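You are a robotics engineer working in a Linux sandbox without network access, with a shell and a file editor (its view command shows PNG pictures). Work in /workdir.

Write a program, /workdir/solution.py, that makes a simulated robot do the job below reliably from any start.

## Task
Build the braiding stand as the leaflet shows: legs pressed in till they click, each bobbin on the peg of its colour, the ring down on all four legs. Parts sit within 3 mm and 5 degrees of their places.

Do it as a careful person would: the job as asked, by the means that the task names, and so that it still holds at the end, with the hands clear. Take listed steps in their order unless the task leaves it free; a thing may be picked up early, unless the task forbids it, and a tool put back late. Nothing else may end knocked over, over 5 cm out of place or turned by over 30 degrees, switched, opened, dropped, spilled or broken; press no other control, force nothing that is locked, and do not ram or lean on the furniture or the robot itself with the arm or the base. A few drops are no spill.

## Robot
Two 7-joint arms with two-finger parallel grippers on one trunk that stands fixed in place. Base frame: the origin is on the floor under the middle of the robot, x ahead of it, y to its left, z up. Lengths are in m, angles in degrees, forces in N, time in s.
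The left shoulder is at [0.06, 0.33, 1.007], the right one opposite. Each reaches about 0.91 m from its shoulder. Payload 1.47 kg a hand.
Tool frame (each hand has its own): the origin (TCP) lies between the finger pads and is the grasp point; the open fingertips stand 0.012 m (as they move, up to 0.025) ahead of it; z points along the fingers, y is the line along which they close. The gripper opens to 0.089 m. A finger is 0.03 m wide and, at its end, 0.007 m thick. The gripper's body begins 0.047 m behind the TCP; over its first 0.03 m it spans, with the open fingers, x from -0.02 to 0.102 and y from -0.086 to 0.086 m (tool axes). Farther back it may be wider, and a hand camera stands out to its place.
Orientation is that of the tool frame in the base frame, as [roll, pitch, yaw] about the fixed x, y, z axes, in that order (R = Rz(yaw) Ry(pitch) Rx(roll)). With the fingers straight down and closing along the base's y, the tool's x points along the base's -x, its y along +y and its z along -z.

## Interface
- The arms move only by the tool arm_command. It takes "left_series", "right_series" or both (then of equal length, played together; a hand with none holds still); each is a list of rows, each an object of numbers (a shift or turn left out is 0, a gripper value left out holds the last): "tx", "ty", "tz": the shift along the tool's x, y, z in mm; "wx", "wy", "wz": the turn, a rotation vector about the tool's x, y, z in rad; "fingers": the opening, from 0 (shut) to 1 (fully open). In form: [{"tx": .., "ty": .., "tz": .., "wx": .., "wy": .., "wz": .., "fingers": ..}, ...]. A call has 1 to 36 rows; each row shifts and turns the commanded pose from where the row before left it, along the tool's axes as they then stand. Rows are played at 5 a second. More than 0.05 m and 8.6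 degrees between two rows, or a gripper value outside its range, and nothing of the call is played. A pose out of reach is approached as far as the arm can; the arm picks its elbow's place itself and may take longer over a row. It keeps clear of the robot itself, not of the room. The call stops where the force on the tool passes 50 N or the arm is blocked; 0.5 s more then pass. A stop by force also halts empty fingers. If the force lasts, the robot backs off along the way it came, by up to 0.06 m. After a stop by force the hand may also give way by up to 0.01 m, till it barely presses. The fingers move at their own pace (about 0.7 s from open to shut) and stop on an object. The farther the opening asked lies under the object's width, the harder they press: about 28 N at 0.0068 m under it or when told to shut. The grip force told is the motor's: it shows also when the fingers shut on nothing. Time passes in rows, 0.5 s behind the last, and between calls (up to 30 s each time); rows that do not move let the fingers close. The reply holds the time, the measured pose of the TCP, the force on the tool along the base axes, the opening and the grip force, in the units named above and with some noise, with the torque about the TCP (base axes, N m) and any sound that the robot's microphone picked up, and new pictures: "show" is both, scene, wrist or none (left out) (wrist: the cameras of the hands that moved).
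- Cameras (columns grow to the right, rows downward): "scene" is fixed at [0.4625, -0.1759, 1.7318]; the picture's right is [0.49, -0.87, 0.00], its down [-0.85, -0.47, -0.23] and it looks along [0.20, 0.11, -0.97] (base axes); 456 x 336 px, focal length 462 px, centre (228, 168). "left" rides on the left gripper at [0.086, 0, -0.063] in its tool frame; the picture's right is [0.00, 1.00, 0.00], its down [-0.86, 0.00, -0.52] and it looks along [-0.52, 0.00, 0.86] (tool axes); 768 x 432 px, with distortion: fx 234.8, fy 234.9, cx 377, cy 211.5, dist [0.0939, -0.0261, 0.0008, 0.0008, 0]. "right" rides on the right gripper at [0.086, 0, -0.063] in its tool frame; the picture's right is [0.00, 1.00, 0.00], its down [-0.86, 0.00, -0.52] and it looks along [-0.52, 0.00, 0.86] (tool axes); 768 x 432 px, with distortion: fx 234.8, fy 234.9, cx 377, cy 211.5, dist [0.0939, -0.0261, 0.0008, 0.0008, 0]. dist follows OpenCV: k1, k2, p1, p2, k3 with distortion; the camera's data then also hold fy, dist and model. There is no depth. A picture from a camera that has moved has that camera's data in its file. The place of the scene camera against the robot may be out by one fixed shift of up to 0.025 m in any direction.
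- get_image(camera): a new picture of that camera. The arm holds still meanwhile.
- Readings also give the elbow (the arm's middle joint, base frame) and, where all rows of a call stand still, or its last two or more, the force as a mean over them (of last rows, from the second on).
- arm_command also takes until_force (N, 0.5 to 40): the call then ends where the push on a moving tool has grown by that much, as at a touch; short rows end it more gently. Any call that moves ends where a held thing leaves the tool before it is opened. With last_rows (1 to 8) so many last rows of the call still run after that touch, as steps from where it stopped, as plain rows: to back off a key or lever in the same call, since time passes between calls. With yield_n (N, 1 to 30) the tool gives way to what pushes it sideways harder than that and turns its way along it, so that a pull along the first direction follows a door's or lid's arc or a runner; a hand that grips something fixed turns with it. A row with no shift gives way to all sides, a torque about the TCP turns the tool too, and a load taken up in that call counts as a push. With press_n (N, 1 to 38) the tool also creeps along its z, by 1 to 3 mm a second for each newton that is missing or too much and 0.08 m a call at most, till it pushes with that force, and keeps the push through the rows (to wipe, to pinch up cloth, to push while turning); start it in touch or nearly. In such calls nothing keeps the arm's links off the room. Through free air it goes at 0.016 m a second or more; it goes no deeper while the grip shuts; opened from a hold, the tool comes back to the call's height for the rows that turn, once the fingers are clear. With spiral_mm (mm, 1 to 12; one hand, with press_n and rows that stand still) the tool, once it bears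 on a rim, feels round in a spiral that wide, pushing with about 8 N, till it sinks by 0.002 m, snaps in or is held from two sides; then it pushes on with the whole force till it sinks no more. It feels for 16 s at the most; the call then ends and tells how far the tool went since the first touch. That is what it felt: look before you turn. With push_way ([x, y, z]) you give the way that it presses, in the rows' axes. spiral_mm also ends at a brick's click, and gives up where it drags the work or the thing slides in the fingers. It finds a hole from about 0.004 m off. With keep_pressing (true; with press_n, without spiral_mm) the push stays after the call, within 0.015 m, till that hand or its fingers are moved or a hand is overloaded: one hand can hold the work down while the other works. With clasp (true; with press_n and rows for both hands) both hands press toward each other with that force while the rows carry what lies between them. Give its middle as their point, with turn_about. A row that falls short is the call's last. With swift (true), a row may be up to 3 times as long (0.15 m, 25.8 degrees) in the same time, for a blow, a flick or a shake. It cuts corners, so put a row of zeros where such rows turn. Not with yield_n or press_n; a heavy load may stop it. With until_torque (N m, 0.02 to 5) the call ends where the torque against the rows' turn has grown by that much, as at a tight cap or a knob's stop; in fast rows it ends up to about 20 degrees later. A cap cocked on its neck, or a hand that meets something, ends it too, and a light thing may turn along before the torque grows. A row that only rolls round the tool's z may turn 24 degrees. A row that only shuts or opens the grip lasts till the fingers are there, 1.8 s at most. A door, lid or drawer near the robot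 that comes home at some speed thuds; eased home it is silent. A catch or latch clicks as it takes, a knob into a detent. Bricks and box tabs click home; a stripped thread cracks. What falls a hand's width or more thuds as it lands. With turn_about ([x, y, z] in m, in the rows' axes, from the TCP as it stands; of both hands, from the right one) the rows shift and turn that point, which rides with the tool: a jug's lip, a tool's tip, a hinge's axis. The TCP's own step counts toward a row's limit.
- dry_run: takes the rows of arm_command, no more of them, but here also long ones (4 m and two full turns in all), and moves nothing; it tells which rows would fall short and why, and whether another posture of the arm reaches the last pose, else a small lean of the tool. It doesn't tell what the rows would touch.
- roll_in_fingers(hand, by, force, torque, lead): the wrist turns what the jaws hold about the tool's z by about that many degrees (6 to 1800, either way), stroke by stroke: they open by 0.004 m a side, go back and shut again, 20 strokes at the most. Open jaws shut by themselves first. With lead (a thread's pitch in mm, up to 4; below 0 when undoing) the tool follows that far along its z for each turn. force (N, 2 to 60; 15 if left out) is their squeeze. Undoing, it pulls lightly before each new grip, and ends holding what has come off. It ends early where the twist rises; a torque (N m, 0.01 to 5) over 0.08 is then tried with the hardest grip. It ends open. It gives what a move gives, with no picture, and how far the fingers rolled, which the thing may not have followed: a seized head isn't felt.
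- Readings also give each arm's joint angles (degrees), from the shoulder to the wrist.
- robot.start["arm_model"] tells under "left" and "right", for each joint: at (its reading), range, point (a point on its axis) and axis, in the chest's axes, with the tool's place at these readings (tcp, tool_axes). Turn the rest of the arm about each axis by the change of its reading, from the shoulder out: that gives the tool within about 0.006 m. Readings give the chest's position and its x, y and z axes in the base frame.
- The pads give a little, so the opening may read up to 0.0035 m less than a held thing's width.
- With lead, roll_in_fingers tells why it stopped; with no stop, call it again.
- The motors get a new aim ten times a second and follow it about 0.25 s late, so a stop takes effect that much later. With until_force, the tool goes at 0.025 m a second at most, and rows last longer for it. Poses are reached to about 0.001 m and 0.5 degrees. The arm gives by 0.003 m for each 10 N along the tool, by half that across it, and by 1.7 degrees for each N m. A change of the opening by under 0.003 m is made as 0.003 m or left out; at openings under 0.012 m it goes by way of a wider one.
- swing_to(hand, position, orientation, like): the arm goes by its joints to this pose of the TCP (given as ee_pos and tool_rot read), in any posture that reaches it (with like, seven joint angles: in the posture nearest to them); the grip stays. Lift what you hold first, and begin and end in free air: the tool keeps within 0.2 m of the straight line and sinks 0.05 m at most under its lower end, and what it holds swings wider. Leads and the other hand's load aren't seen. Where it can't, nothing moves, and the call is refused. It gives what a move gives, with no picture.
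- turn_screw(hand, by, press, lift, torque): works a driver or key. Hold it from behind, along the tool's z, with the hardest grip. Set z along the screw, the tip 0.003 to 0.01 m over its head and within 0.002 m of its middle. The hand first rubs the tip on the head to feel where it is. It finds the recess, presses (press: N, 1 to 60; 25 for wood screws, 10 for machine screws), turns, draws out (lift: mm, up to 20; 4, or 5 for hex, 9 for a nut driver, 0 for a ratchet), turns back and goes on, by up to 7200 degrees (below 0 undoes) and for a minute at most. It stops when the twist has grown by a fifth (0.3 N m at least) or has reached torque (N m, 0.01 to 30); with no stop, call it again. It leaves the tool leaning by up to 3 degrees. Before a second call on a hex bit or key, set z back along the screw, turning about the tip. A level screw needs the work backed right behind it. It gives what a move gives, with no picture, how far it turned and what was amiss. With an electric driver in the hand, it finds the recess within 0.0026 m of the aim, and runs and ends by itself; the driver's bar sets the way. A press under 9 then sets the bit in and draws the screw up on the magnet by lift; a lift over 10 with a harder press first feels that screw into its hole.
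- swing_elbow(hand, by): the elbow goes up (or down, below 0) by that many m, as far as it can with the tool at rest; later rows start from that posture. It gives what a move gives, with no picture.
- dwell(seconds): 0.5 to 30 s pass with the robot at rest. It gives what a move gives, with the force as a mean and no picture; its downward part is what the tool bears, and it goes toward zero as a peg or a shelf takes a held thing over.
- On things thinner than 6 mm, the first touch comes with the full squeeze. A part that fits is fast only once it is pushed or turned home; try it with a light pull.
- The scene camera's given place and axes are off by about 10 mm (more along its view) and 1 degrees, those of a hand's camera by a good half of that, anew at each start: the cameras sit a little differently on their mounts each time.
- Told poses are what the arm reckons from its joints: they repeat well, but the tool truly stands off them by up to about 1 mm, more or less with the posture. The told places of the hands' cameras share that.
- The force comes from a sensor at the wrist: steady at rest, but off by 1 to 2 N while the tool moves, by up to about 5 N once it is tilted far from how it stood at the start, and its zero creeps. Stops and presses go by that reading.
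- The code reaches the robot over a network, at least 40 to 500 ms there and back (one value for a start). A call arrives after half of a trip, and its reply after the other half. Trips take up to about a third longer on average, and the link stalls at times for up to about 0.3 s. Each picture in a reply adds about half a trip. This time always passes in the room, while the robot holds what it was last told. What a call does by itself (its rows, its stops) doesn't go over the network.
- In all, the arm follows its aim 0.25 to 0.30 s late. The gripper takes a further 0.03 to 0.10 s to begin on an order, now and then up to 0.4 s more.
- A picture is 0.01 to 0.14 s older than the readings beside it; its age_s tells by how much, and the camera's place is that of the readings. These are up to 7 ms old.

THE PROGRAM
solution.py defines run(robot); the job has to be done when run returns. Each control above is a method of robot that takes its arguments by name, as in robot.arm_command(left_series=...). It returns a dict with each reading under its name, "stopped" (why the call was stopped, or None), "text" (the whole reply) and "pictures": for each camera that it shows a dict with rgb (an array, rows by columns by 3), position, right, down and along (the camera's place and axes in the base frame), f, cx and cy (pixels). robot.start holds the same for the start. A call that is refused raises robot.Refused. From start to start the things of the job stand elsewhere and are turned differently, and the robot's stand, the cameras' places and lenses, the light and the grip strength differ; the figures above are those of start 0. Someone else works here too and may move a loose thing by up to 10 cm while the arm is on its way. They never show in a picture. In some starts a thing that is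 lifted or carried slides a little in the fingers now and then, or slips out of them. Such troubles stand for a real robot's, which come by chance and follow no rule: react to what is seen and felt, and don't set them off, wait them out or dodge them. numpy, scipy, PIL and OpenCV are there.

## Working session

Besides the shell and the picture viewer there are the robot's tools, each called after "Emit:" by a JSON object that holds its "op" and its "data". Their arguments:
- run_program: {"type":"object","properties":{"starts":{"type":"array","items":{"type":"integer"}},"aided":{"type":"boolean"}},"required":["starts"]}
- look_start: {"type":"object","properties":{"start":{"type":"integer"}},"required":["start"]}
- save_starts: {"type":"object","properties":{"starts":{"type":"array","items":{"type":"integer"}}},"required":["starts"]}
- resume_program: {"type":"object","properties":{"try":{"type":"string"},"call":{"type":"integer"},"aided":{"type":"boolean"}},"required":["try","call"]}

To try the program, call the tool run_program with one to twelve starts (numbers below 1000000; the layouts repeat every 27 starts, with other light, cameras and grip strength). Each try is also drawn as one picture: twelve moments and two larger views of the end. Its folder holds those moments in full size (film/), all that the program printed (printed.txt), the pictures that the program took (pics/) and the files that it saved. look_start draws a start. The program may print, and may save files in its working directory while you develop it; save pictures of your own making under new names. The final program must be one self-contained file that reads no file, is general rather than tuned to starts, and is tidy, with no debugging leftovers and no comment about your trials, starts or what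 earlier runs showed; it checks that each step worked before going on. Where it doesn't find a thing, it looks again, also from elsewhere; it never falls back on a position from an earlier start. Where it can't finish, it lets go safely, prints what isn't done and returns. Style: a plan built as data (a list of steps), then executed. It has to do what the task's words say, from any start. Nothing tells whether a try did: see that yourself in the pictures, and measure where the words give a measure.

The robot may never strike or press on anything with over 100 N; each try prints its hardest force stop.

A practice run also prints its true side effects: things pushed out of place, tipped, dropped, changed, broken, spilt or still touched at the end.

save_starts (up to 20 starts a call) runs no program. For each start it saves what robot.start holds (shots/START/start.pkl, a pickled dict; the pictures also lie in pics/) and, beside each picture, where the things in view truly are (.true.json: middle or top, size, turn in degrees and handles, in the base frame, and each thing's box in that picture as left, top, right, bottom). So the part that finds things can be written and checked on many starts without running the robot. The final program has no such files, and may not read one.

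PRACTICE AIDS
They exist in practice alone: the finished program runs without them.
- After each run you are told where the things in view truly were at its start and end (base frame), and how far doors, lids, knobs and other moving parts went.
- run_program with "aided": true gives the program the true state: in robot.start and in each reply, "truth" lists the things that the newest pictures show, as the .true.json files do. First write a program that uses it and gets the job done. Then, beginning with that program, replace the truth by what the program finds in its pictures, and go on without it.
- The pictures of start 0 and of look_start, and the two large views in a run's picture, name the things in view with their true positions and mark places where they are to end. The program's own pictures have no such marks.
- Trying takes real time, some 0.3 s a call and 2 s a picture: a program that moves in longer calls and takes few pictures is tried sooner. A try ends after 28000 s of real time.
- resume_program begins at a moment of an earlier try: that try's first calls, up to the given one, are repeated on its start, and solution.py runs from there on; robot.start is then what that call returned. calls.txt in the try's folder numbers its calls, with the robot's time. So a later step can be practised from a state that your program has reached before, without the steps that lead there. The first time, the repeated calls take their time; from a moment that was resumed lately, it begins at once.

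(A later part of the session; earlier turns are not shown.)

```bash
cd /workdir; ls runs | tail -20; cmp solution.py dev/final_v2.py && echo same; wc -l src/*.py solution.py
```

```text
033_start71
033_start72
033_start73
033_start74
033_start75
034_start74
034_start76
034_start77
034_start78
035_start76
035_start77
035_start79
035_start80
036_start81
036_start83
036_start84
036_start85
036_start86
036_start87
037_start87
same
   345 src/a_shapes.py
   360 src/b_vision.py
   296 src/c_room.py
   308 src/d_plan.py
   119 src/e_arms.py
   542 src/f_build.py
  1970 solution.py
  3940 total
```

View /workdir/runs/036_start81/film.png

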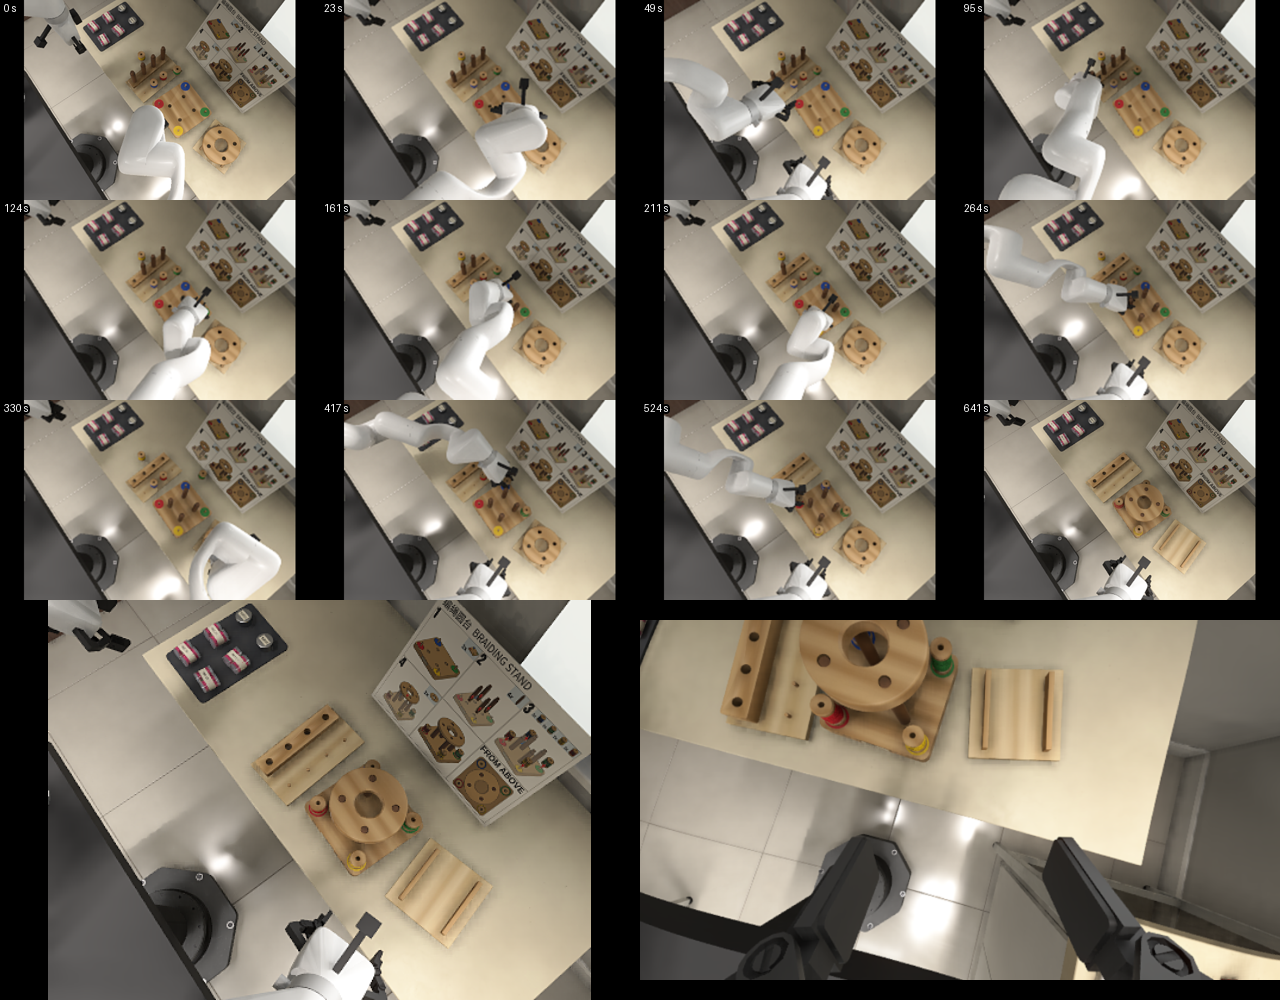

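```bash
cd /workdir; cat src/d_plan.py
```

```text
# --------------------------------------------------------------------------- grips and paths

HANDS = ('left', 'right')
DOWN = np.diag([1.0, -1.0, -1.0])
HOVER, CARRY_STEP = 0.05, 0.012
SLACK = {'leg': 0.008, 'bobbin': 0.007, 'ring': 0.022}
TIP = np.array([-0.015, 0, 0.0245])  # the leading edge of the shut fingers of a leaning hand


def other_than(hand):
    return 'right' if hand == 'left' else 'left'


def aimed(heading, tilt, roll=0):
    """The tool's axes when it leans by `tilt` toward `heading`, with its camera on top."""
    angles = np.stack(np.broadcast_arrays(heading, -np.asarray(tilt), roll), -1)
    return Rotation.from_euler('ZYX', angles, degrees=True).as_matrix() @ DOWN


def angles_of(tools):
    """Heading, tilt and roll: the inverse of aimed()."""
    rotation = tools[..., :3, :3] @ DOWN
    return (yaw_of(rotation), np.degrees(np.arcsin(np.clip(rotation[..., 2, 0], -1, 1))),
            np.degrees(np.arctan2(rotation[..., 2, 1], rotation[..., 2, 2])))


def way_in(tools):
    """The most upward direction along which the open fingers can come and go."""
    across = tools[..., :3, 1]
    return unit(UP - across * across[..., 2:])


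@dataclass
class Grips:
    """Ways to hold a part: the tool's pose in the part's frame, the width held, and a cost."""
    poses: np.ndarray
    widths: np.ndarray
    costs: np.ndarray

    @classmethod
    def of(cls, rows):
        return cls(*(np.array(column) for column in zip(*rows)))


def side_grips(radius, reach, offsets, depths):
    """Grips across a cylinder whose wall runs `reach` either way from its middle."""
    along = np.linspace(-reach, reach, 41)
    for tilt, offset, depth in itertools.product(range(-90, 90, 10), offsets, depths):
        rotation = aimed(0, tilt)
        tool = pose_of(offset * UP - depth * rotation[:, 2], rotation)
        x, _, z = placed(inverse(tool), np.outer(along, UP)).T
        touched = along[(np.abs(x) < 0.0151) & (z > -0.0135) & (z < 0.0246)]
        if len(touched) and np.ptp(touched) > 0.016:
            yield tool, 2 * radius, touched.min(), touched.max(), depth


def leg_grips():
    grips = side_grips(LEG_RADIUS, LEG_SHOULDER, np.arange(-3, 4) * 0.01, (0.005, 0.014, 0.021, 0.0245))
    return Grips.of((tool, width, 100 * max(0.035 - high + low, 0) + 60 * (depth - 0.005) + 10 * abs(low + high))
                    for tool, width, low, high, depth in grips)


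def bobbin_grips():
    grips = side_grips(BOBBIN_RADIUS, 0.0185, np.arange(-3, 4) * 0.004, (0.005, 0.012, 0.019))
    rows = [(tool, width, 500 * max(0.0145 - min(-low, high), 0) + 60 * (depth - 0.005))
            for tool, width, low, high, depth in grips if min(-low, high) > 0.004]
    by_the_ends = turned([np.pi / 2, 0, 0]) @ DOWN
    rows += [(pose_of(-depth * by_the_ends[:, 2], by_the_ends), 2 * BOBBIN_END, 1 + 100 * depth)
             for depth in (0.012, 0.018, 0.024, 0.03)]
    return Grips.of(rows)


def ring_grips():
    """Grips on the ring's wall, with one finger in the middle hole."""
    rows, depths = [], (0.008, 0.014, 0.021)
    for heading, tilt, side, depth in itertools.product(range(-30, 60, 15), (10, 20, 30), (-1, 1), depths):
        rotation = aimed(heading, tilt)
        tool = pose_of(side * 0.053 * rotation[:, 1] - depth * rotation[:, 2], rotation)
        rows.append((tool, 0.054, 300 * (depth - 0.008) + abs(heading) / 45 + tilt / 30))
    return Grips.of(rows)


def squared(pose):
    """The same round part, with its axis pointing upward and its y level."""
    axis = pose[:3, 2] * np.sign(pose[2, 2] or 1)
    across = unit(np.cross(UP, axis)) if tilt_of(pose) > 3 else unit(np.cross(axis, [1, 0, 0]))
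    return pose_of(pose[:3, 3], np.column_stack([np.cross(across, axis), across, axis]))


def alike(thing, pose):
    """Poses in which a part would look the same as in the given one."""
    if thing.kind == 'ring':
        return pose @ pose_of(rotation=(DOWN if pose[2, 2] < 0 else np.eye(3)) @ yawed(np.arange(0, 360, 90)))
    spins = yawed(np.arange(0, 360, 15))
    return squared(pose) @ pose_of(rotation=np.concatenate([spins, spins @ DOWN]))


@dataclass
class Stop:
    """A pose of a part, with the best tool pose and its cost for each hand and grip."""
    pose: np.ndarray
    tools: np.ndarray
    costs: np.ndarray
    onward: float = 0.0  # the cost of getting the part from here to its goal


@dataclass
class Move:
    """One carry: which hand takes the part how, and where it puts it down."""
    cost: float
    hand: str
    width: float
    take: np.ndarray
    put: np.ndarray
    pose: np.ndarray
    final: bool


class Planner:
    """Chooses hands, grips, resting places and paths that are in reach and clear of things."""

    FULL_STRETCH = 0.638
    REGRIP_COST = 7

    def __init__(self, room, shoulders):
        self.room, self.shoulders = room, shoulders
        self.grips = {'leg': leg_grips(), 'bobbin': bobbin_grips(), 'ring': ring_grips()}
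        self.banned = []

    def stretch(self, hand, tools):
        """The distance that upper arm and forearm have to span."""
        wrist = tools[..., :3, 3] - 0.2467 * tools[..., :3, 2] - self.shoulders[hand]
        along = (wrist * tools[..., :3, 2]).sum(-1)
        return np.hypot(along, np.sqrt(np.maximum(length(wrist) ** 2 - along ** 2, 0)) - 0.076)

    def within_reach(self, hand, tool):
        while self.stretch(hand, tool) > self.FULL_STRETCH:
            tool = shifted(tool, 0.002 * unit((self.shoulders[hand] - tool[:3, 3]) * [1, 1, 0.2]))
        return tool

    def strain(self, hand, tools):
        """How awkward tool poses are for an arm; inf where it cannot work in them."""
        heading, tilt, roll = angles_of(tools)
        x, y = np.moveaxis(tools[..., :2, 3] - self.shoulders[hand][:2], -1, 0)
        swing = (heading - np.degrees(np.arctan2(y, x)) + 180) % 360 - 180
        stretch = np.maximum(self.stretch(hand, tools), self.stretch(hand, shifted(tools, HOVER * UP)))
        cost = ((tilt - 32) / 35) ** 2 + (roll / 20) ** 2 + (swing / 70) ** 2
        cost += 2 * np.maximum((stretch - 0.6) / 0.04, 0) ** 2
        possible = (stretch < self.FULL_STRETCH) & (np.abs(swing) < 125) & (np.abs(heading) < 150)
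        possible &= (np.abs(roll) < 46) & (tilt > -45) & (tools[..., 2, 2] < -0.45)
        for other, tool in self.banned:
            if other == hand:
                possible &= np.abs(tools - tool).max((-1, -2)) > 0.2
        return np.where(possible, cost, np.inf)

    def room_for(self, tools, widths, slack, part, without):
        """The clearance of a hand that comes down open around a part and shuts on it."""
        sizes, index = np.unique(widths, return_inverse=True)
        opened, shut = (np.array([hand_balls(width + extra) for width in sizes]) for extra in (slack, 0))
        room = self.room.clearance(placed(tools, shut[index, :, :3]), shut[index, :, 3], without)
        for height in (0, 0.012, 0.03, 0.05, 0.075):
            left = np.nonzero(room > 0.001)[0]
            centres = placed(shifted(tools[left], height * way_in(tools[left])), opened[index[left], :, :3])
            radii = opened[index[left], :, 3]
            room[left] = np.minimum(room[left], self.room.clearance(centres, radii, without))
            if part is not None:
                room[left] = np.minimum(room[left], 4 * (part.distance(centres) - radii).min(-1))
        return room

    def costs_of(self, tools, widths, slack, part, without):
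        """The cost of tool poses for each hand."""
        costs = np.array([self.strain(hand, tools) for hand in HANDS])
        usable = np.isfinite(costs).any(0)
        if usable.any():
            room = self.room_for(tools[usable], np.broadcast_to(widths, usable.shape)[usable], slack, part, without)
            costs[:, usable] += np.where(room > 0.001, 5 * np.maximum(1 - room / 0.011, 0) ** 2, np.inf)
        return costs

    def stop(self, thing, pose, grips):
        tools = alike(thing, pose) @ grips.poses[:, None]
        costs = self.costs_of(tools, grips.widths[:, None], SLACK[thing.kind], thing.at(pose), [thing])
        return Stop(pose, tools[np.arange(len(tools)), costs.argmin(-1)], costs.min(-1) + grips.costs / 2)

    def resting_places(self, thing):
        """Free poses for a part on and beside the leg board: first standing ones, then lying ones."""
        room = self.room
        if thing.kind == 'ring':
            return [[shifted(room.rest.pose, (REST_TOP + RING_FACE) * UP)] if room.rest.pose is not None else []]
        if room.board.pose is None:
            return []
        radius, _, half = thing.shape.hull[0].half
        lanes = ((-0.04, BOARD_TOP), (RAIL_OFFSET, RAIL_TOP), (0.125, 0))
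        spots = [(x, y, z) for x in (-0.058, 0, 0.058) for y, z in lanes]
        spots += [(-0.1, -0.006, BOARD_TOP), (0.1, -0.006, BOARD_TOP)]
        if thing.kind == 'leg':
            standing = [pose_of((x, RAIL_OFFSET, LEG_STORED)) for x in SLOTS]
        else:
            standing = [pose_of((x, y, z + half)) for x, y, z in spots]
        lying = [pose_of((x, y, z + radius), yawed(yaw) @ turned([0, np.pi / 2, 0]))
                 for x, y, z in [(-0.07, 0.135, 0), (0, 0.135, 0), (-0.058, -0.02, BOARD_TOP), (0, -0.008, BOARD_TOP)]
                 for yaw in range(0, 180, 30)]

        def free(pose):
            points = placed(pose, thing.shape.points)
            points = points[points[:, 2] > pose[2, 3] - 0.4 * lowest_point(thing.shape, pose)]
            return room.clearance(points, 0, [thing]) > 0.005 and (
                thing is room.held or length(pose[:3, 3] - thing.pose[:3, 3]) > 0.01)

        return [[pose for pose in room.board.pose @ np.array(layer) if free(pose)] for layer in (standing, lying)]

    def next_move(self, thing, goal, holder=None, grip=None):
        """The first carry on the cheapest way to a goal, or None. A held part keeps its grip."""
        grips = self.grips[thing.kind]
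        if grip is None:
            start = self.stop(thing, thing.pose, grips)
        else:
            start = Stop(thing.pose, np.array([[thing.pose @ grip.poses[0]]] * 2),
                         np.where([[hand == holder] for hand in HANDS], 0, np.inf))

        def move_to(stop):
            end = stop if grip is None else self.stop(thing, stop.pose, grip)
            costs = start.costs + end.costs
            best = np.unravel_index(costs.argmin(), costs.shape)
            return Move(costs[best] + stop.onward, HANDS[best[0]], (grip or grips).widths[best[1]],
                        start.tools[best], end.tools[best], stop.pose, stop.pose is goal)

        if not np.isfinite(start.costs).any():
            return None
        stops = [self.stop(thing, goal, grips)] if goal is not None else []
        moves = [move_to(stop) for stop in stops]
        for rank, layer in enumerate(self.resting_places(thing)):
            if any(move.cost < (rank + 1.5) * self.REGRIP_COST for move in moves):
                break
            added = [replace(self.stop(thing, pose, grips), onward=np.inf if stops else 0) for pose in layer]
            for stop in added * 2 * (goal is not None):
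                stop.onward = self.REGRIP_COST + min((stop.costs + other.costs).min() + other.onward
                                                     for other in stops + added if other is not stop)
            stops += added * (goal is not None)
            moves += [move_to(stop) for stop in added]
        return min((move for move in moves if np.isfinite(move.cost)), key=lambda move: move.cost, default=None)

    def opening_for(self, thing, tool, width):
        """The widest useful opening that costs no clearance."""
        least = SLACK[thing.kind]
        slacks = [least + extra for extra in (0.01, 0.006, 0.003, 0)]
        rooms = [self.room_for(tool[None], [width], slack, None, [thing])[0] for slack in slacks]
        return width + next(slack for slack, room in zip(slacks, rooms) if room >= min(rooms[-1] - 0.0005, 0.007))

    def press(self, thing, point, parked):
        """The hand and the tool pose that put the shut fingers' edge on a point, or None."""
        rotations = aimed(*np.reshape(np.meshgrid(np.arange(-120, 121, 15), np.arange(10, 56, 5)), (2, -1)))
        tools = pose_of(point - rotations @ TIP - 0.0015 * unit(rotations[:, :, 2] * [1, 1, 0]), rotations)
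        costs = self.costs_of(tools, 0.0, 0, None, [thing]) + angles_of(tools)[1] / 12
        costs += [[hand in parked] for hand in HANDS]
        hand, best = np.unravel_index(costs.argmin(), costs.shape)
        return (HANDS[hand], tools[best]) if np.isfinite(costs[hand, best]) else None

    def line(self, hand, start, end, step=0.03):
        """Poses from one to another, close enough together to be the rows of a move."""
        first, last = np.array(angles_of(start)), np.array(angles_of(end))
        count = int(max(length(end[:3, 3] - start[:3, 3]) / step, np.abs(last - first).sum() / 7.5)) + 1
        fractions = np.arange(1, count + 1)[:, None] / count
        poses = pose_of(start[:3, 3] + fractions * (end - start)[:3, 3], aimed(*(first + fractions * (last - first)).T))
        return [self.within_reach(hand, pose) for pose in poses]

    def low_path(self, hand, start, end, opening, grip):
        """Poses that carry the held part slowly and low, over or around things, to the end or above it."""
        points = placed(inverse(grip), self.room.held.shape.points)
        part = np.c_[points, np.full(len(points), 0.003)]
        balls = np.vstack([hand_balls(opening), part, part - np.r_[0.02 * start[2, :3], 0]])
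        direct = np.array([start, *self.line(hand, start, end, CARRY_STEP)])
        direct[:, 2, 3] = min(start[2, 3], end[2, 3])
        aside = np.cross(UP, (end - start)[:3, 3])
        fractions, lifts = np.linspace(0, 1, len(direct)), np.arange(0, 0.2, 0.01)
        needed = np.minimum(0.008 + 0.2 * length(aside) * np.minimum(fractions, 1 - fractions), 0.014)
        apart = length(aside) * np.abs(fractions[:, None] - fractions)
        options = []
        for bow in (0, -0.15, 0.15, -0.3, 0.3):
            poses = shifted(direct, bow * np.outer(np.sin(np.pi * fractions), aside))
            centres = placed(poses, balls[:, :3])
            room = np.array([self.room.clearance(centres + lift * UP, balls[:, 3]) for lift in lifts])
            rises = ((room < needed) * (lifts[:, None] + 0.01)).max(0)
            rises[-1] = max(rises[-1], end[2, 3] - direct[0, 2, 3])
            rises = (rises - 2 * np.maximum(apart - 0.015, 0)).max(1)
            poses = shifted(poses, np.outer(rises, UP))
            near_edge = np.maximum(self.room.front - poses[:, 0, 3], 0)
            awkward = np.minimum(self.strain(hand, poses), 100)
            options.append(((rises + near_edge + 0.002 * awkward).mean() + 0.1 * abs(bow) * length(aside), poses))
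        poses = min(options, key=lambda option: option[0])[1]
        return [pose for pair in zip([start, *poses], poses) for pose in self.line(hand, *pair, 1.5 * CARRY_STEP)]

    def path(self, hand, start, end, opening):
        """Poses that let an empty hand rise, cross over everything, and stop at or above the end."""
        balls = hand_balls(opening)
        lowest, options = max(start[2, 3], end[2, 3]), []
        near = length(end[:3, 3] - start[:3, 3]) < 0.03
        for height in [0] * int(near) + list(lowest + np.arange(0, 0.2, 0.015)):
            corners = [shifted(pose, max(height - pose[2, 3], 0) * UP) for pose in (start, end)]
            fine = np.array([self.within_reach(hand, corners[0]), *self.line(hand, *corners, step=0.012)])
            room = self.room.clearance(placed(fine, balls[:, :3]), balls[:, 3]).min()
            options.append((room, corners))
            if room > (0.016 if height else 0.004):
                break
        _, (first, last) = max(options, key=lambda option: option[0])
        rise = self.line(hand, start, first) if first[2, 3] > start[2, 3] + 0.002 else []
        return rise + rise[-1:] + self.line(hand, rise[-1] if rise else start, last)
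```

```bash
cd /workdir; cat src/e_arms.py; sed -n 1,280p src/f_build.py
```

```text
# ---------------------------------------------------------------------------------- the arms

class Mishap(Exception):
    """Something went otherwise than planned; the step can be tried again."""


class Arms:
    """The robot's controls, in terms of poses."""

    WIDEST = 0.0887
    MOST_ROWS = 36

    def __init__(self, robot):
        self.robot, self.readings = robot, robot.start
        self.clicks = 0
        self.aims = {hand: self.pose(hand) for hand in HANDS}  # the commanded poses, from which rows go on
        chest = pose_of(robot.start['chest position'], np.transpose(robot.start['chest axes']))
        self.shoulders = {hand: placed(chest, np.array(robot.start['arm_model'][hand]['point']))[0] for hand in HANDS}

    def pose(self, hand):
        rotation = Rotation.from_euler('xyz', self.readings[hand + '_tool_rot'], degrees=True)
        return pose_of(self.readings[hand + '_ee_pos'], rotation.as_matrix())

    def opening(self, hand):
        return self.readings[hand + '_opening']

    def force(self, hand):
        return np.array(self.readings[hand + '_wrist_force'])

    def act(self, control, **arguments):
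        """Calls a control that moves; returns why it was stopped, if it was."""
        try:
            self.readings = control(**arguments)
        except self.robot.Refused as refusal:
            raise Mishap(f'the robot refused: {refusal}') from None
        self.clicks += any('snap' in line or 'click' in line
                           for line in self.readings['text'].splitlines() if line.startswith('heard'))
        return self.readings['stopped']

    def note_aim(self, hand, aim):
        """Keeps track of the commanded pose, which the tool is close to unless it bears on something."""
        off = gap(aim, self.pose(hand))
        close = length(off[:3]) < 0.002 and length(off[3:]) < 0.015
        self.aims[hand] = nudged(aim, 0.35 * off) if close and not self.readings['stopped'] else self.pose(hand)

    def rows(self, hand, poses):
        rows = []
        for before, after in zip([self.aims[hand], *poses], poses):
            step = gap(np.eye(4), inverse(before) @ after) * np.repeat([1000, 1], 3)
            rows.append(dict(zip(('tx', 'ty', 'tz', 'wx', 'wy', 'wz'), step.tolist())))
        return rows

    def follow(self, hand, poses, opening=None, **options):
        """Moves through poses and comes to rest; returns why it was stopped, if it was."""
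        poses = [*poses, *poses[-1:]]
        for first in range(0, len(poses), self.MOST_ROWS):
            part = poses[first:first + self.MOST_ROWS]
            rows = self.rows(hand, part)
            if opening is not None:
                rows[0]['fingers'] = min(opening / self.WIDEST, 1.0)
            stopped = self.act(self.robot.arm_command, **{hand + '_series': rows}, **options)
            self.note_aim(hand, part[-1])
            if stopped:
                return stopped
        return None

    def can_follow(self, hand, poses):
        few = [poses[int(k)] for k in np.linspace(0, len(poses) - 1, min(len(poses), self.MOST_ROWS)).round()]
        try:
            return 'fall short' not in self.robot.dry_run(**{hand + '_series': self.rows(hand, few)})['text']
        except self.robot.Refused:
            return False

    def picture(self, hand):
        """A picture taken at rest, since it is a little older than the pose that comes with it."""
        self.act(self.robot.dwell, seconds=0.5)
        return self.robot.get_image(camera=hand)['pictures'][hand]

    def fingers(self, hand, opening):
        if self.act(self.robot.arm_command, **{hand + '_series': [{'fingers': min(opening / self.WIDEST, 1.0)}]}):
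            self.aims[hand] = self.pose(hand)

    def swing(self, hand, pose, like):
        orientation = Rotation.from_matrix(pose[:3, :3]).as_euler('xyz', degrees=True)
        stopped = self.act(self.robot.swing_to, hand=hand, position=pose[:3, 3].tolist(),
                           orientation=orientation.tolist(), like=list(like))
        self.note_aim(hand, pose)
        return stopped

    def push(self, hand, force, lowest):
        """Pushes straight down from a touch till there is a click, that force or the lowest height.

        The arm yields aslant under the load, so the aim leans against that to keep the tool in place.
        """
        start, rest, clicks = self.pose(hand), self.force(hand), self.clicks
        step = np.r_[0.004 * (0.2 * unit((self.shoulders[hand] - start[:3, 3]) * [1, 1, 0]) - UP), 0, 0, 0]
        for count in range(1, 12):
            if self.follow(hand, [nudged(start, count * step)]):
                return
            self.aims[hand] = nudged(start, count * step)
            load, miss = self.force(hand) - rest, gap(self.pose(hand), start)
            if self.clicks > clicks or load[2] > force or self.pose(hand)[2, 3] < lowest:
                break
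            step += (miss + np.r_[0.0004 * load, 0, 0, 0]) * [1, 1, 0, 1, 1, 1] / (count + 0.5)
        here = self.pose(hand)
        self.follow(hand, [nudged(here, gap(here, self.aims[hand]) / 2), here])

    def sink(self, hand, way, force):
        """Goes down by up to `way`, giving way to the sides, till the tool bears with a force."""
        return self.follow(hand, [shifted(self.aims[hand], -depth * UP) for depth in np.arange(0.003, way, 0.003)],
                           until_force=force, yield_n=1.5)

    def bear_down(self, hand, **options):
        """Presses steadily downward for a while; `sink` has to follow, to end the pressure."""
        self.act(self.robot.arm_command, **{hand + '_series': [{}] * 10}, press_n=9,
                 push_way=(-self.pose(hand)[2, :3]).tolist(), **options)
        self.aims[hand] = self.pose(hand)


# ----------------------------------------------------------------------------------- the job

@dataclass(eq=False)
class Seat:
    """A place on the base: the part for it, its pose there, and how far it slides in."""
    name: str
    kind: str
    pose: np.ndarray
    depth: float
    colour: str = None


LEG_SEATS = [Seat(f'the leg by the {name} peg', 'leg', pose_of((*at, LEG_SEAT)), 0.0155)
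             for name, at in zip(COLOURS, HOLES)]
BOBBIN_SEATS = [Seat(f'the {name} bobbin', 'bobbin', pose_of((*at, BOBBIN_SEAT)), 0.022, name)
                for name, at in PEGS.items()]
RING_SEATS = [Seat('the ring', 'ring', pose_of((0, 0, RING_SEAT)), 0.015)]

# Poses of the left hand, mirrored for the right one, as (x, y, z above the table, heading, tilt).
# PARK is in the base frame; the viewpoints are reckoned from the stand's base.
PARK = (0.46, 0.36, 0.28, -15, 35)
USUAL_JOINTS = (0, 0, 0, 110, 0, 40, 0)
WIDE_VIEWS = [(-0.04, 0.24, 0.23, -5, 25), (0, 0.29, 0.21, -65, 55)]
CLOSE_VIEWS = [(-0.03, 0.07, 0.18, -45, 25), (-0.14, 0.08, 0.2, 5, 52)]
SPARE_VIEWS = [(0.06, 0.1, 0.22, -20, 40), (0.02, 0.4, 0.23, 0, 35),
               (-0.17, 0.25, 0.21, 0, 22), (-0.15, 0, 0.2, -30, 20)]
SHOW = (-0.02, 0.05, 0.27, -10, 40)  # where a part is held up for the other hand to see
SIDE_VIEWS = [(0, 0.16, 0.31, -80, 62), (-0.1, 0.16, 0.31, -50, 62)]


class Builder:
    """Carries out the steps of the plan."""

    def __init__(self, robot):
        self.robot, self.arms, self.room = robot, Arms(robot), Room()
        self.planner = Planner(self.room, self.arms.shoulders)
        self.cameras = {hand: Camera(np.eye(4)) for hand in HANDS}
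        self.pictures = 0
        self.middle = WORK_AREA.mean(0)
        self.parked = set()
        self.holder, self.grip = None, None
        self.taken_at, self.misses = None, 0  # where the held part was taken, and how often it has not gone in
        self.clicked, self.felt, self.presses = set(), set(), {}  # seats whose parts were heard or felt to go home

    # ---- moving

    def pose_for(self, hand, spec, origin=(0, 0)):
        x, y, z, heading, tilt = spec
        side = 1 if hand == 'left' else -1
        pose = pose_of((origin[0] + x, origin[1] + side * y, self.room.table + z), aimed(side * heading, tilt))
        return self.planner.within_reach(hand, pose)

    def move(self, hand, poses, opening=None, **options):
        """Follows poses and makes sure that what the hand held is still in it."""
        stopped = self.arms.follow(hand, poses, opening, **options)
        self.check_hold()
        return stopped

    def straight(self, hand, pose, step=0.02, **options):
        return self.move(hand, self.planner.line(hand, self.arms.aims[hand], pose, step), **options)

    def check_hold(self):
        thing, hand = self.room.held, self.holder
        if thing is None:
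            return
        thing.pose = self.arms.pose(hand) @ inverse(self.grip.poses[0])
        if self.arms.opening(hand) < self.grip.widths[0] - 0.008:
            self.holder = self.grip = self.room.held = None
            self.room.lose(thing, self.pictures)
            raise Mishap(f'the {thing.name} has slipped out of the fingers')

    def path_to(self, hand, pose, opening=None):
        start, opening = self.arms.aims[hand], max(opening or 0, self.arms.opening(hand))
        if hand == self.holder:
            return self.planner.low_path(hand, start, pose, opening, self.grip.poses[0])
        return self.planner.path(hand, start, pose, opening)

    def unwind(self, hand, pose):
        """Lifts a hand and swings it to a place high above a pose, with the arm in its usual posture."""
        height = self.room.table + PARK[2]
        here, there = (self.planner.within_reach(hand, shifted(tool, max(height - tool[2, 3], 0) * UP))
                       for tool in (self.arms.aims[hand], pose))
        if here[2, 3] > self.arms.pose(hand)[2, 3] + 0.01:
            self.straight(hand, here, 0.03)
        try:
            stopped = self.arms.swing(hand, there, USUAL_JOINTS)
        except Mishap:
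            stopped = self.straight(hand, there, 0.03) or self.arms.swing(hand, there, USUAL_JOINTS)
        self.check_hold()
        if stopped:
            raise Mishap('the arm was stopped in its swing')

    def travel(self, hand, pose, opening=None, onward=()):
        """Goes over everything to a pose, or to a free place above it; False if that or the way on is out of reach."""
        self.parked.discard(hand)
        path = self.path_to(hand, pose, opening)
        if not self.arms.can_follow(hand, [*path, pose, *onward]):
            self.unwind(hand, pose)
            path = self.path_to(hand, pose, opening)
            if not self.arms.can_follow(hand, [*path, pose, *onward]):
                return False
        rise = [step for step in path if length(step[:2, 3] - self.arms.aims[hand][:2, 3]) < 0.002][:-1]
        if opening is not None and rise and self.move(hand, rise):
            raise Mishap('the hand was stopped as it rose')
        if self.move(hand, path[len(rise):] if opening is not None else path, opening):
            raise Mishap('the hand was stopped on its way')
        if length(self.arms.pose(hand)[:3, 3] - path[-1][:3, 3]) > 0.005:
            self.unwind(hand, pose)
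        return True

    def park(self, hand):
        """Takes a hand out of the way and gives its arm the usual posture."""
        if hand not in self.parked:
            self.unwind(hand, self.pose_for(hand, PARK))
            self.parked.add(hand)

    def make_way_for(self, hand):
        self.park(other_than(hand))

    def park_both(self):
        try:
            self.park('right')
        except Mishap:
            self.park('left')
        for hand in HANDS:
            self.park(hand)

    def come_down(self, hand, tool, lift, focus, opening=None):
        """Brings a hand to `lift` short of a pose, looking as it goes. Returns what the last look confirmed."""
        hover = shifted(tool, lift)
        self.make_way_for(hand)
        if not self.travel(hand, hover, opening, [tool]):
            self.planner.banned.append((hand, tool))
            raise Mishap('the arm does not reach there')
        if self.arms.pose(hand)[2, 3] > hover[2, 3] + 0.015:
            before = self.positions(focus)
            self.look(hand, focus)
            if length(self.positions(focus) - before).max(initial=0) > 0.006:
                raise Mishap('things are not quite as they seemed')
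        if length(self.arms.pose(hand)[:3, 3] - hover[:3, 3]) > 0.004 and self.straight(hand, hover, until_force=6):
            self.back_off(hand, tool, 'the hand touched something on its way down')
        return self.look(hand, focus)

    def positions(self, things):
        return np.reshape([thing.pose[:3, 3] for thing in [*things, self.room.held] if thing], (-1, 3))

    def retreat(self, hand):
        tool = self.arms.aims[hand]
        poses = [shifted(tool, way * way_in(tool)) for way in (0.006, 0.02, 0.045, 0.07)]
        self.move(hand, [self.planner.within_reach(hand, pose) for pose in poses])

    def back_off(self, hand, tool, trouble):
        """Gives up on a tool pose: draws the hand back, looks again and reports the mishap."""
        self.planner.banned.append((hand, tool))
        if self.holder:
            self.room.shaken, self.misses = True, self.misses + 1
        self.retreat(hand)
        self.look(hand)
        raise Mishap(trouble)

    # ---- looking

    def snap(self, hand):
        picture = self.arms.picture(hand)
        view = View(picture, self.cameras[hand], self.arms.pose(hand), self.arms.opening(hand), self.pictures)
        self.pictures += 1
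        if hand == self.holder:
            self.room.fit_held(view, self.arms.pose(hand))
            self.grip.poses[0] = inverse(self.room.held.pose) @ self.arms.pose(hand)
        elif self.holder:
            view.moved_since = [copy(self.room.held)]
        return view

    def look(self, hand, focus=()):
        """Checks the things against a new picture; a mishap if one of `focus` has gone."""
        shaken = self.room.shaken
        confirmed = self.room.take_in(self.snap(hand), focus)
        if self.holder and self.room.shaken and not shaken:
            raise Mishap(f'the {self.room.held.name} has shifted in the fingers')
        for thing in focus:
            if thing.pose is None:
                raise Mishap(f'the {thing.name} is not where it was')
        return confirmed

    def visit(self, hand, spec):
        """Takes a hand to a viewpoint, and tells whether it can get there."""
        self.make_way_for(hand)
        opening = None if hand == self.holder else self.arms.WIDEST
        return self.travel(hand, self.pose_for(hand, spec, self.middle), opening)

    def examine(self):
        """Holds a leg up for the other hand's camera, to measure how it sits in the fingers."""
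        hand, other = self.holder, other_than(self.holder)
        self.make_way_for(hand)
        self.unwind(hand, self.pose_for(hand, SHOW, self.middle))
        views = [self.snap(other) for spec in SIDE_VIEWS if self.travel(other, self.pose_for(other, spec, self.middle))]
        self.room.fit_held_from_aside(views or [self.snap(other)], self.arms.pose(hand), self.arms.opening(hand))
        self.grip.poses[0] = inverse(self.room.held.pose) @ self.arms.pose(hand)
        self.make_way_for(hand)

    def survey(self):
        """Finds the base, calibrates both cameras on it, and then finds everything else."""
        room = self.room

        def sight_base(views):
            evidence = [Evidence(view, []) for view in views]
            pose = search(room.base.shape, evidence, room.table)
            return pose if pose is not None and agreement(room.base.shape, evidence, pose)[0] > 0.3 else None

        room.base.pose, room.table = None, TABLE_HEIGHT
        self.cameras = {hand: Camera(np.eye(4)) for hand in HANDS}
        self.park_both()
        pose = sight_base([self.snap(hand) for hand in HANDS])
        if pose is not None:
            self.middle = pose[:2, 3]
        views = [self.snap(hand) for hand in HANDS[::-1] for spec in WIDE_VIEWS + CLOSE_VIEWS if self.visit(hand, spec)]
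        room.base.pose = sight_base(views)
        if room.base.pose is None or not room.calibrate(views):
            raise Mishap('the views do not agree on the base')
        room.views, self.middle = views, room.base.pose[:2, 3]
        room.leaflet.pose = search_leaflet(views, room.base.pose[:3, 3])
        room.find_all(room.missing())

    def hunt(self, needed):
        """Looks for what is missing, from one viewpoint after another; a mishap if it is needed and not found."""
        room = self.room

        def lost():
            return [thing for thing in room.missing() if thing in needed or not (self.holder or thing.given_up)]

        if self.holder:
            stations = [(other_than(self.holder), None)] + [(self.holder, spec) for spec in WIDE_VIEWS + SPARE_VIEWS]
        else:
            hands = sorted(HANDS, key=lambda hand: hand in self.parked)
            stations = [(hand, spec) for specs in (CLOSE_VIEWS + WIDE_VIEWS, SPARE_VIEWS)
                        for hand in hands for spec in specs]
        for hand, spec in [(None, None)] + stations:
            if hand and (spec is None or self.visit(hand, spec)):
                self.look(hand)
            room.find_all(lost())
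            if not lost():
                return
        for thing in lost():
            thing.given_up = True
        if lost():
            raise Mishap(f'the {lost()[0].name} is not to be found')

    # ---- handling

    def choose(self, things, goal):
        """The best next move for any of some things, and that thing. Tool poses that have failed come last."""
        for _ in range(2):
            options = [(self.planner.next_move(thing, goal, self.holder, self.grip), thing) for thing in things]
            options = [(move, thing) for move, thing in options if move]
            if options:
                return min(options, key=lambda option: (option[1] in self.room.board.riders,
                                                        option[0].cost + (option[0].hand in self.parked)))
            self.planner.banned = []
        return None, None

    def take(self, move, thing, seat):
        """Picks a thing up, unless a close look shows it to be in its seat after all."""
        hand, grip = move.hand, inverse(thing.pose) @ move.take
        opening = self.planner.opening_for(thing, move.take, move.width)
        self.come_down(hand, move.take, 0.07 * way_in(move.take), [thing], opening)
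        if self.occupant(seat):
            return
        tool = thing.pose @ grip
        room = self.planner.room_for(tool[None], [move.width], opening - move.width, None, [thing])[0]
        if length(tool[:3, 3] - move.take[:3, 3]) > 0.008 or room < 0:
            raise Mishap(f'the {thing.name} lies otherwise than it seemed to')
        self.straight(hand, shifted(tool, 0.06 * way_in(tool)))
        self.straight(hand, tool, until_force=6)
        if length(self.arms.pose(hand)[:3, 3] - tool[:3, 3]) > 0.003:
            self.room.lose(thing, self.pictures)
            self.back_off(hand, move.take, f'the fingers were stopped on the way to the {thing.name}')
        self.arms.fingers(hand, 0)
        if abs(self.arms.opening(hand) - move.width) > (0.008 if thing.kind == 'ring' else 0.003):
```

```bash
cd /workdir; sed -n 280,545p src/f_build.py
```

```text
        if abs(self.arms.opening(hand) - move.width) > (0.008 if thing.kind == 'ring' else 0.003):
            self.arms.fingers(hand, opening)
            self.room.lose(thing, self.pictures)
            self.back_off(hand, move.take, f'the fingers have missed the {thing.name}')
        self.room.hold(thing)
        self.holder = hand
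        self.grip = Grips(grip[None], np.array([self.arms.opening(hand)]), np.zeros(1))
        self.taken_at, self.misses = tool, 0
        self.move(hand, [shifted(self.arms.aims[hand], height * UP) for height in (0.003, 0.008, 0.016, 0.028, HOVER)])
        self.look(hand)

    def height_over(self, tool):
        return self.arms.pose(self.holder)[2, 3] - tool[2, 3]

    def slide_in(self, tool, depth):
        """Lowers the held part into its hole or onto its peg, feeling for it if it bears on the rim."""
        hand, entered = self.holder, min(depth - 0.004, 0.013)
        self.straight(hand, shifted(tool, (depth + 0.01) * UP), until_force=5)
        self.arms.sink(hand, depth + 0.07, 8)
        if 0.003 < self.height_over(tool) < depth + 0.006:
            self.arms.bear_down(hand, yield_n=1)
            if self.height_over(tool) > entered:
                self.arms.bear_down(hand, spiral_mm=4)
            self.arms.sink(hand, depth + 0.015, 4)
        self.check_hold()
        if self.height_over(tool) > entered:
            self.back_off(hand, tool, f'the {self.room.held.name} has not gone in')

    def put(self, move, seat):
        """Brings the held thing to the end of a move and lets go of it."""
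        room, hand, thing = self.room, self.holder, self.room.held
        anchor = room.base if move.final else room.rest if thing.kind == 'ring' else room.board
        place = inverse(anchor.pose) @ move.put @ inverse(self.grip.poses[0])
        focus = [room.base] * move.final
        if self.come_down(hand, move.put, HOVER * UP, focus) != focus:
            self.room.take_in(self.snap(other_than(hand)), [])
        if anchor.pose is None:
            raise Mishap(f'the {anchor.name} is not where it was')
        tool = anchor.pose @ place @ self.grip.poses[0]
        change = gap(move.put, tool)
        if length(change[:3]) > 0.008 or length(change[3:]) > 0.08:
            return
        if move.final or (thing.kind == 'leg' and tilt_of(move.pose) < 1):
            clicks = self.arms.clicks
            self.slide_in(tool, seat.depth if seat else LEG_SEATS[0].depth)
            if move.final and thing.kind == 'leg' and self.arms.clicks == clicks:
                self.arms.push(hand, 28, min(tool[2, 3], self.arms.pose(hand)[2, 3]) - 0.003)
            elif move.final and self.height_over(tool) > 0.002:
                self.arms.sink(hand, seat.depth + 0.025, 16)
            if move.final and self.arms.clicks > clicks:
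                self.clicked.add(seat)
        else:
            self.straight(hand, shifted(tool, 0.012 * UP), until_force=5)
            self.straight(hand, shifted(tool, -0.03 * UP), step=0.002, until_force=3)
        height = max(self.height_over(tool), 0)
        if move.final and height < 0.0015:
            self.felt.add(seat)
        self.let_go()
        thing.pose = shifted(anchor.pose @ place, height * UP * move.final)
        if move.final:
            room.ride(thing, thing.pose, seat.pose)
        self.look_back(hand, thing)

    def put_back(self):
        """Sets the held thing down where it was taken from."""
        hand, thing = self.holder, self.room.held
        self.come_down(hand, self.taken_at, HOVER * UP, [])
        self.straight(hand, shifted(self.taken_at, -0.002 * UP), step=0.003, until_force=4)
        self.let_go()
        self.room.lose(thing, self.pictures)

    def carry_on(self, seat):
        """Takes the held thing toward a seat, or else to a place from where it can be taken anew."""
        if self.room.shaken and self.room.held.kind == 'leg':
            self.examine()
        fits = seat is not None and self.room.held in self.parts_for(seat) and self.misses < 2
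        move, _ = self.choose([self.room.held], self.room.base.pose @ seat.pose if fits else None)
        if move is None or self.misses > 3:
            self.put_back()
        else:
            self.put(move, seat)

    def look_back(self, hand, thing):
        """Looks at a part that has just been handled, and makes sure of the base, which may have slid."""
        focus = [self.room.base] * (thing in self.room.base.riders) + [thing]
        for spec in [None] + CLOSE_VIEWS + WIDE_VIEWS:
            if (spec is None or self.visit(hand, spec)) and focus[0] in self.look(hand, focus) + [thing]:
                return

    def let_go(self):
        hand, thing = self.holder, self.room.held
        opening = self.grip.widths[0] + SLACK[thing.kind]
        self.holder = self.grip = self.room.held = None
        thing.since = self.pictures
        self.arms.fingers(hand, opening)
        self.retreat(hand)

    def press(self, thing, seat):
        """Presses a part home with the tips of the shut fingers."""
        points = [thing.pose[:3, 3] + thing.shape.hull[0].half[2] * UP]
        if thing.kind == 'ring':
            points = placed(thing.pose, 0.055 * yawed([0, 90, 180, 270])[:, :, 0]) + RING_FACE * UP
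            points = points[np.argsort(-points[:, 2])]
        for point in points:
            found = self.planner.press(thing, point, self.parked)
            if found is None:
                self.planner.banned = []
                raise Mishap(f'there is no room to press the {thing.name} home')
            hand, tool = found
            offset = tool[:3, 3] - thing.pose[:3, 3]
            self.come_down(hand, tool, 0.03 * UP, [self.room.base, thing], 0)
            tool = pose_of(thing.pose[:3, 3] + offset, tool[:3, :3])
            self.straight(hand, shifted(tool, 0.01 * UP))
            if not self.straight(hand, shifted(tool, -(self.misfit(thing, seat)[1] + 0.01) * UP), 0.003, until_force=4):
                self.back_off(hand, tool, f'the fingertips have missed the {thing.name}')
            clicks = self.arms.clicks
            if thing.kind == 'leg':
                self.arms.push(hand, 36, self.arms.pose(hand)[2, 3] - seat.depth)
            else:
                self.arms.sink(hand, seat.depth + 0.025, 16)
            if self.arms.clicks > clicks:
                self.clicked.add(seat)
            self.retreat(hand)
        self.presses[seat] = self.presses.get(seat, 0) + 1
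        thing.since = self.pictures
        self.room.ride(thing, shifted(levelled(thing.pose), -self.misfit(thing, seat)[1] * UP), seat.pose)
        self.look_back(hand, thing)

    # ---- judging

    def parts_for(self, seat):
        return {'leg': self.room.legs, 'ring': [self.room.ring]}.get(seat.kind) or [self.room.bobbins[seat.colour]]

    def misfit(self, thing, seat):
        """How far a thing is from a seat: sideways, upward, and in degrees."""
        local = inverse(self.room.base.pose @ seat.pose) @ thing.pose
        twist = abs((yaw_of(local) + 45) % 90 - 45) if seat.kind == 'ring' else 0
        return length(local[:2, 3]), local[2, 3], max(tilt_of(local), twist)

    def occupant(self, seat):
        """The part that has gone into a seat, if not yet all the way."""
        for thing in self.parts_for(seat):
            if thing in self.room.known():
                aside, above, degrees = self.misfit(thing, seat)
                if aside < 0.005 and above < seat.depth - 0.003 and degrees < 8:
                    return thing
        return None

    def is_home(self, seat):
        thing = self.occupant(seat)
        if thing is None:
            return False
        _, above, degrees = self.misfit(thing, seat)
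        presses = self.presses.get(seat, 0)
        down = above < (0.003 if presses or seat in self.felt else 0.002) and degrees < 5
        return seat in self.clicked or (down and (seat.kind != 'leg' or presses >= 2))

    # ---- the steps

    def fill(self, seat):
        """Gets the right part into a seat, all the way."""
        room = self.room
        for _ in range(10):
            parts = self.parts_for(seat)
            self.hunt([room.base] + parts * (not self.holder))
            if self.holder:
                self.carry_on(seat)
            elif self.is_home(seat):
                self.planner.banned = []
                room.ride(self.occupant(seat), self.occupant(seat).pose, seat.pose)
                return
            elif self.occupant(seat):
                if self.presses.get(seat, 0) >= 3:
                    break
                self.press(self.occupant(seat), seat)
            else:
                taken = [self.occupant(other) for other in LEG_SEATS]
                self.clicked.discard(seat)
                self.felt.discard(seat)
                free = [part for part in parts if part not in taken]
                move, thing = self.choose(free, room.base.pose @ seat.pose)
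                if move is None:
                    for part in free:
                        room.lose(part, self.pictures)
                    raise Mishap(f'there is no way to bring the {free[0].name} to its place')
                self.take(move, thing, seat)
        raise Mishap(f'{seat.name} is not home')

    def inspect(self, seats):
        """Measures the seated parts from several sides and sets right what is not home."""
        for _ in range(3):
            for seat in seats:
                self.fill(seat)
            parts, seen = {seat: self.occupant(seat) for seat in seats if self.occupant(seat)}, []
            for hand in sorted(HANDS, key=lambda hand: hand in self.parked):
                for spec in (CLOSE_VIEWS[1], WIDE_VIEWS[1]):
                    if self.visit(hand, spec):
                        seen += self.look(hand, [self.room.base, *parts.values()])
            for seat, part in parts.items():
                if part not in seen and seat not in self.clicked:
                    self.room.lose(part, self.pictures - 4)
            if all(self.is_home(seat) for seat in seats):
                return
        raise Mishap('not every part is home')

    def set_down(self):
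        """Brings what is held to a resting place."""
        for _ in range(3):
            if self.holder:
                self.carry_on(None)

    def lower_and_let_go(self):
        """Lowers what is still held till it touches something, and lets go of it there."""
        if self.holder:
            here = self.arms.pose(self.holder)
            self.arms.follow(self.holder, self.planner.line(self.holder, here, shifted(here, -0.3 * UP)), until_force=4)
            self.let_go()


@dataclass
class Step:
    title: str
    action: callable
    arguments: tuple = ()
    tries: int = 10


PLAN = [
    Step('find the parts', Builder.survey, tries=3),
    *(Step(f'press in {seat.name}', Builder.fill, (seat,)) for seat in LEG_SEATS),
    *(Step(f'put {seat.name} on its peg', Builder.fill, (seat,)) for seat in BOBBIN_SEATS),
    Step('check the legs and the bobbins', Builder.inspect, (LEG_SEATS + BOBBIN_SEATS,)),
    *(Step(f'put {seat.name} down on the legs', Builder.fill, (seat,)) for seat in RING_SEATS),
    Step('check the whole stand', Builder.inspect, (LEG_SEATS + BOBBIN_SEATS + RING_SEATS,)),
    Step('take the hands away', Builder.park_both),
]
CLEARING_UP = [
    Step('set down what is held', Builder.set_down, tries=3),
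    Step('let go', Builder.lower_and_let_go, tries=1),
    Step('take the hands away', Builder.park_both, tries=3),
]


def attempt(builder, step):
    """Carries out a step, again after a mishap; True if it has been done."""
    for _ in range(step.tries):
        try:
            step.action(builder, *step.arguments)
            return True
        except Exception as trouble:  # whatever it was, a step begins with a look at how things stand
            print(f'{step.title}: {trouble}.')
    return False


def run(robot):
    builder = Builder(robot)
    for number, step in enumerate(PLAN):
        if not attempt(builder, step):
            for last_step in CLEARING_UP:
                attempt(builder, last_step)
            print('Not done: ' + '; '.join(left.title for left in PLAN[number:]) + '.')
            return
    print('The stand is built.')
```

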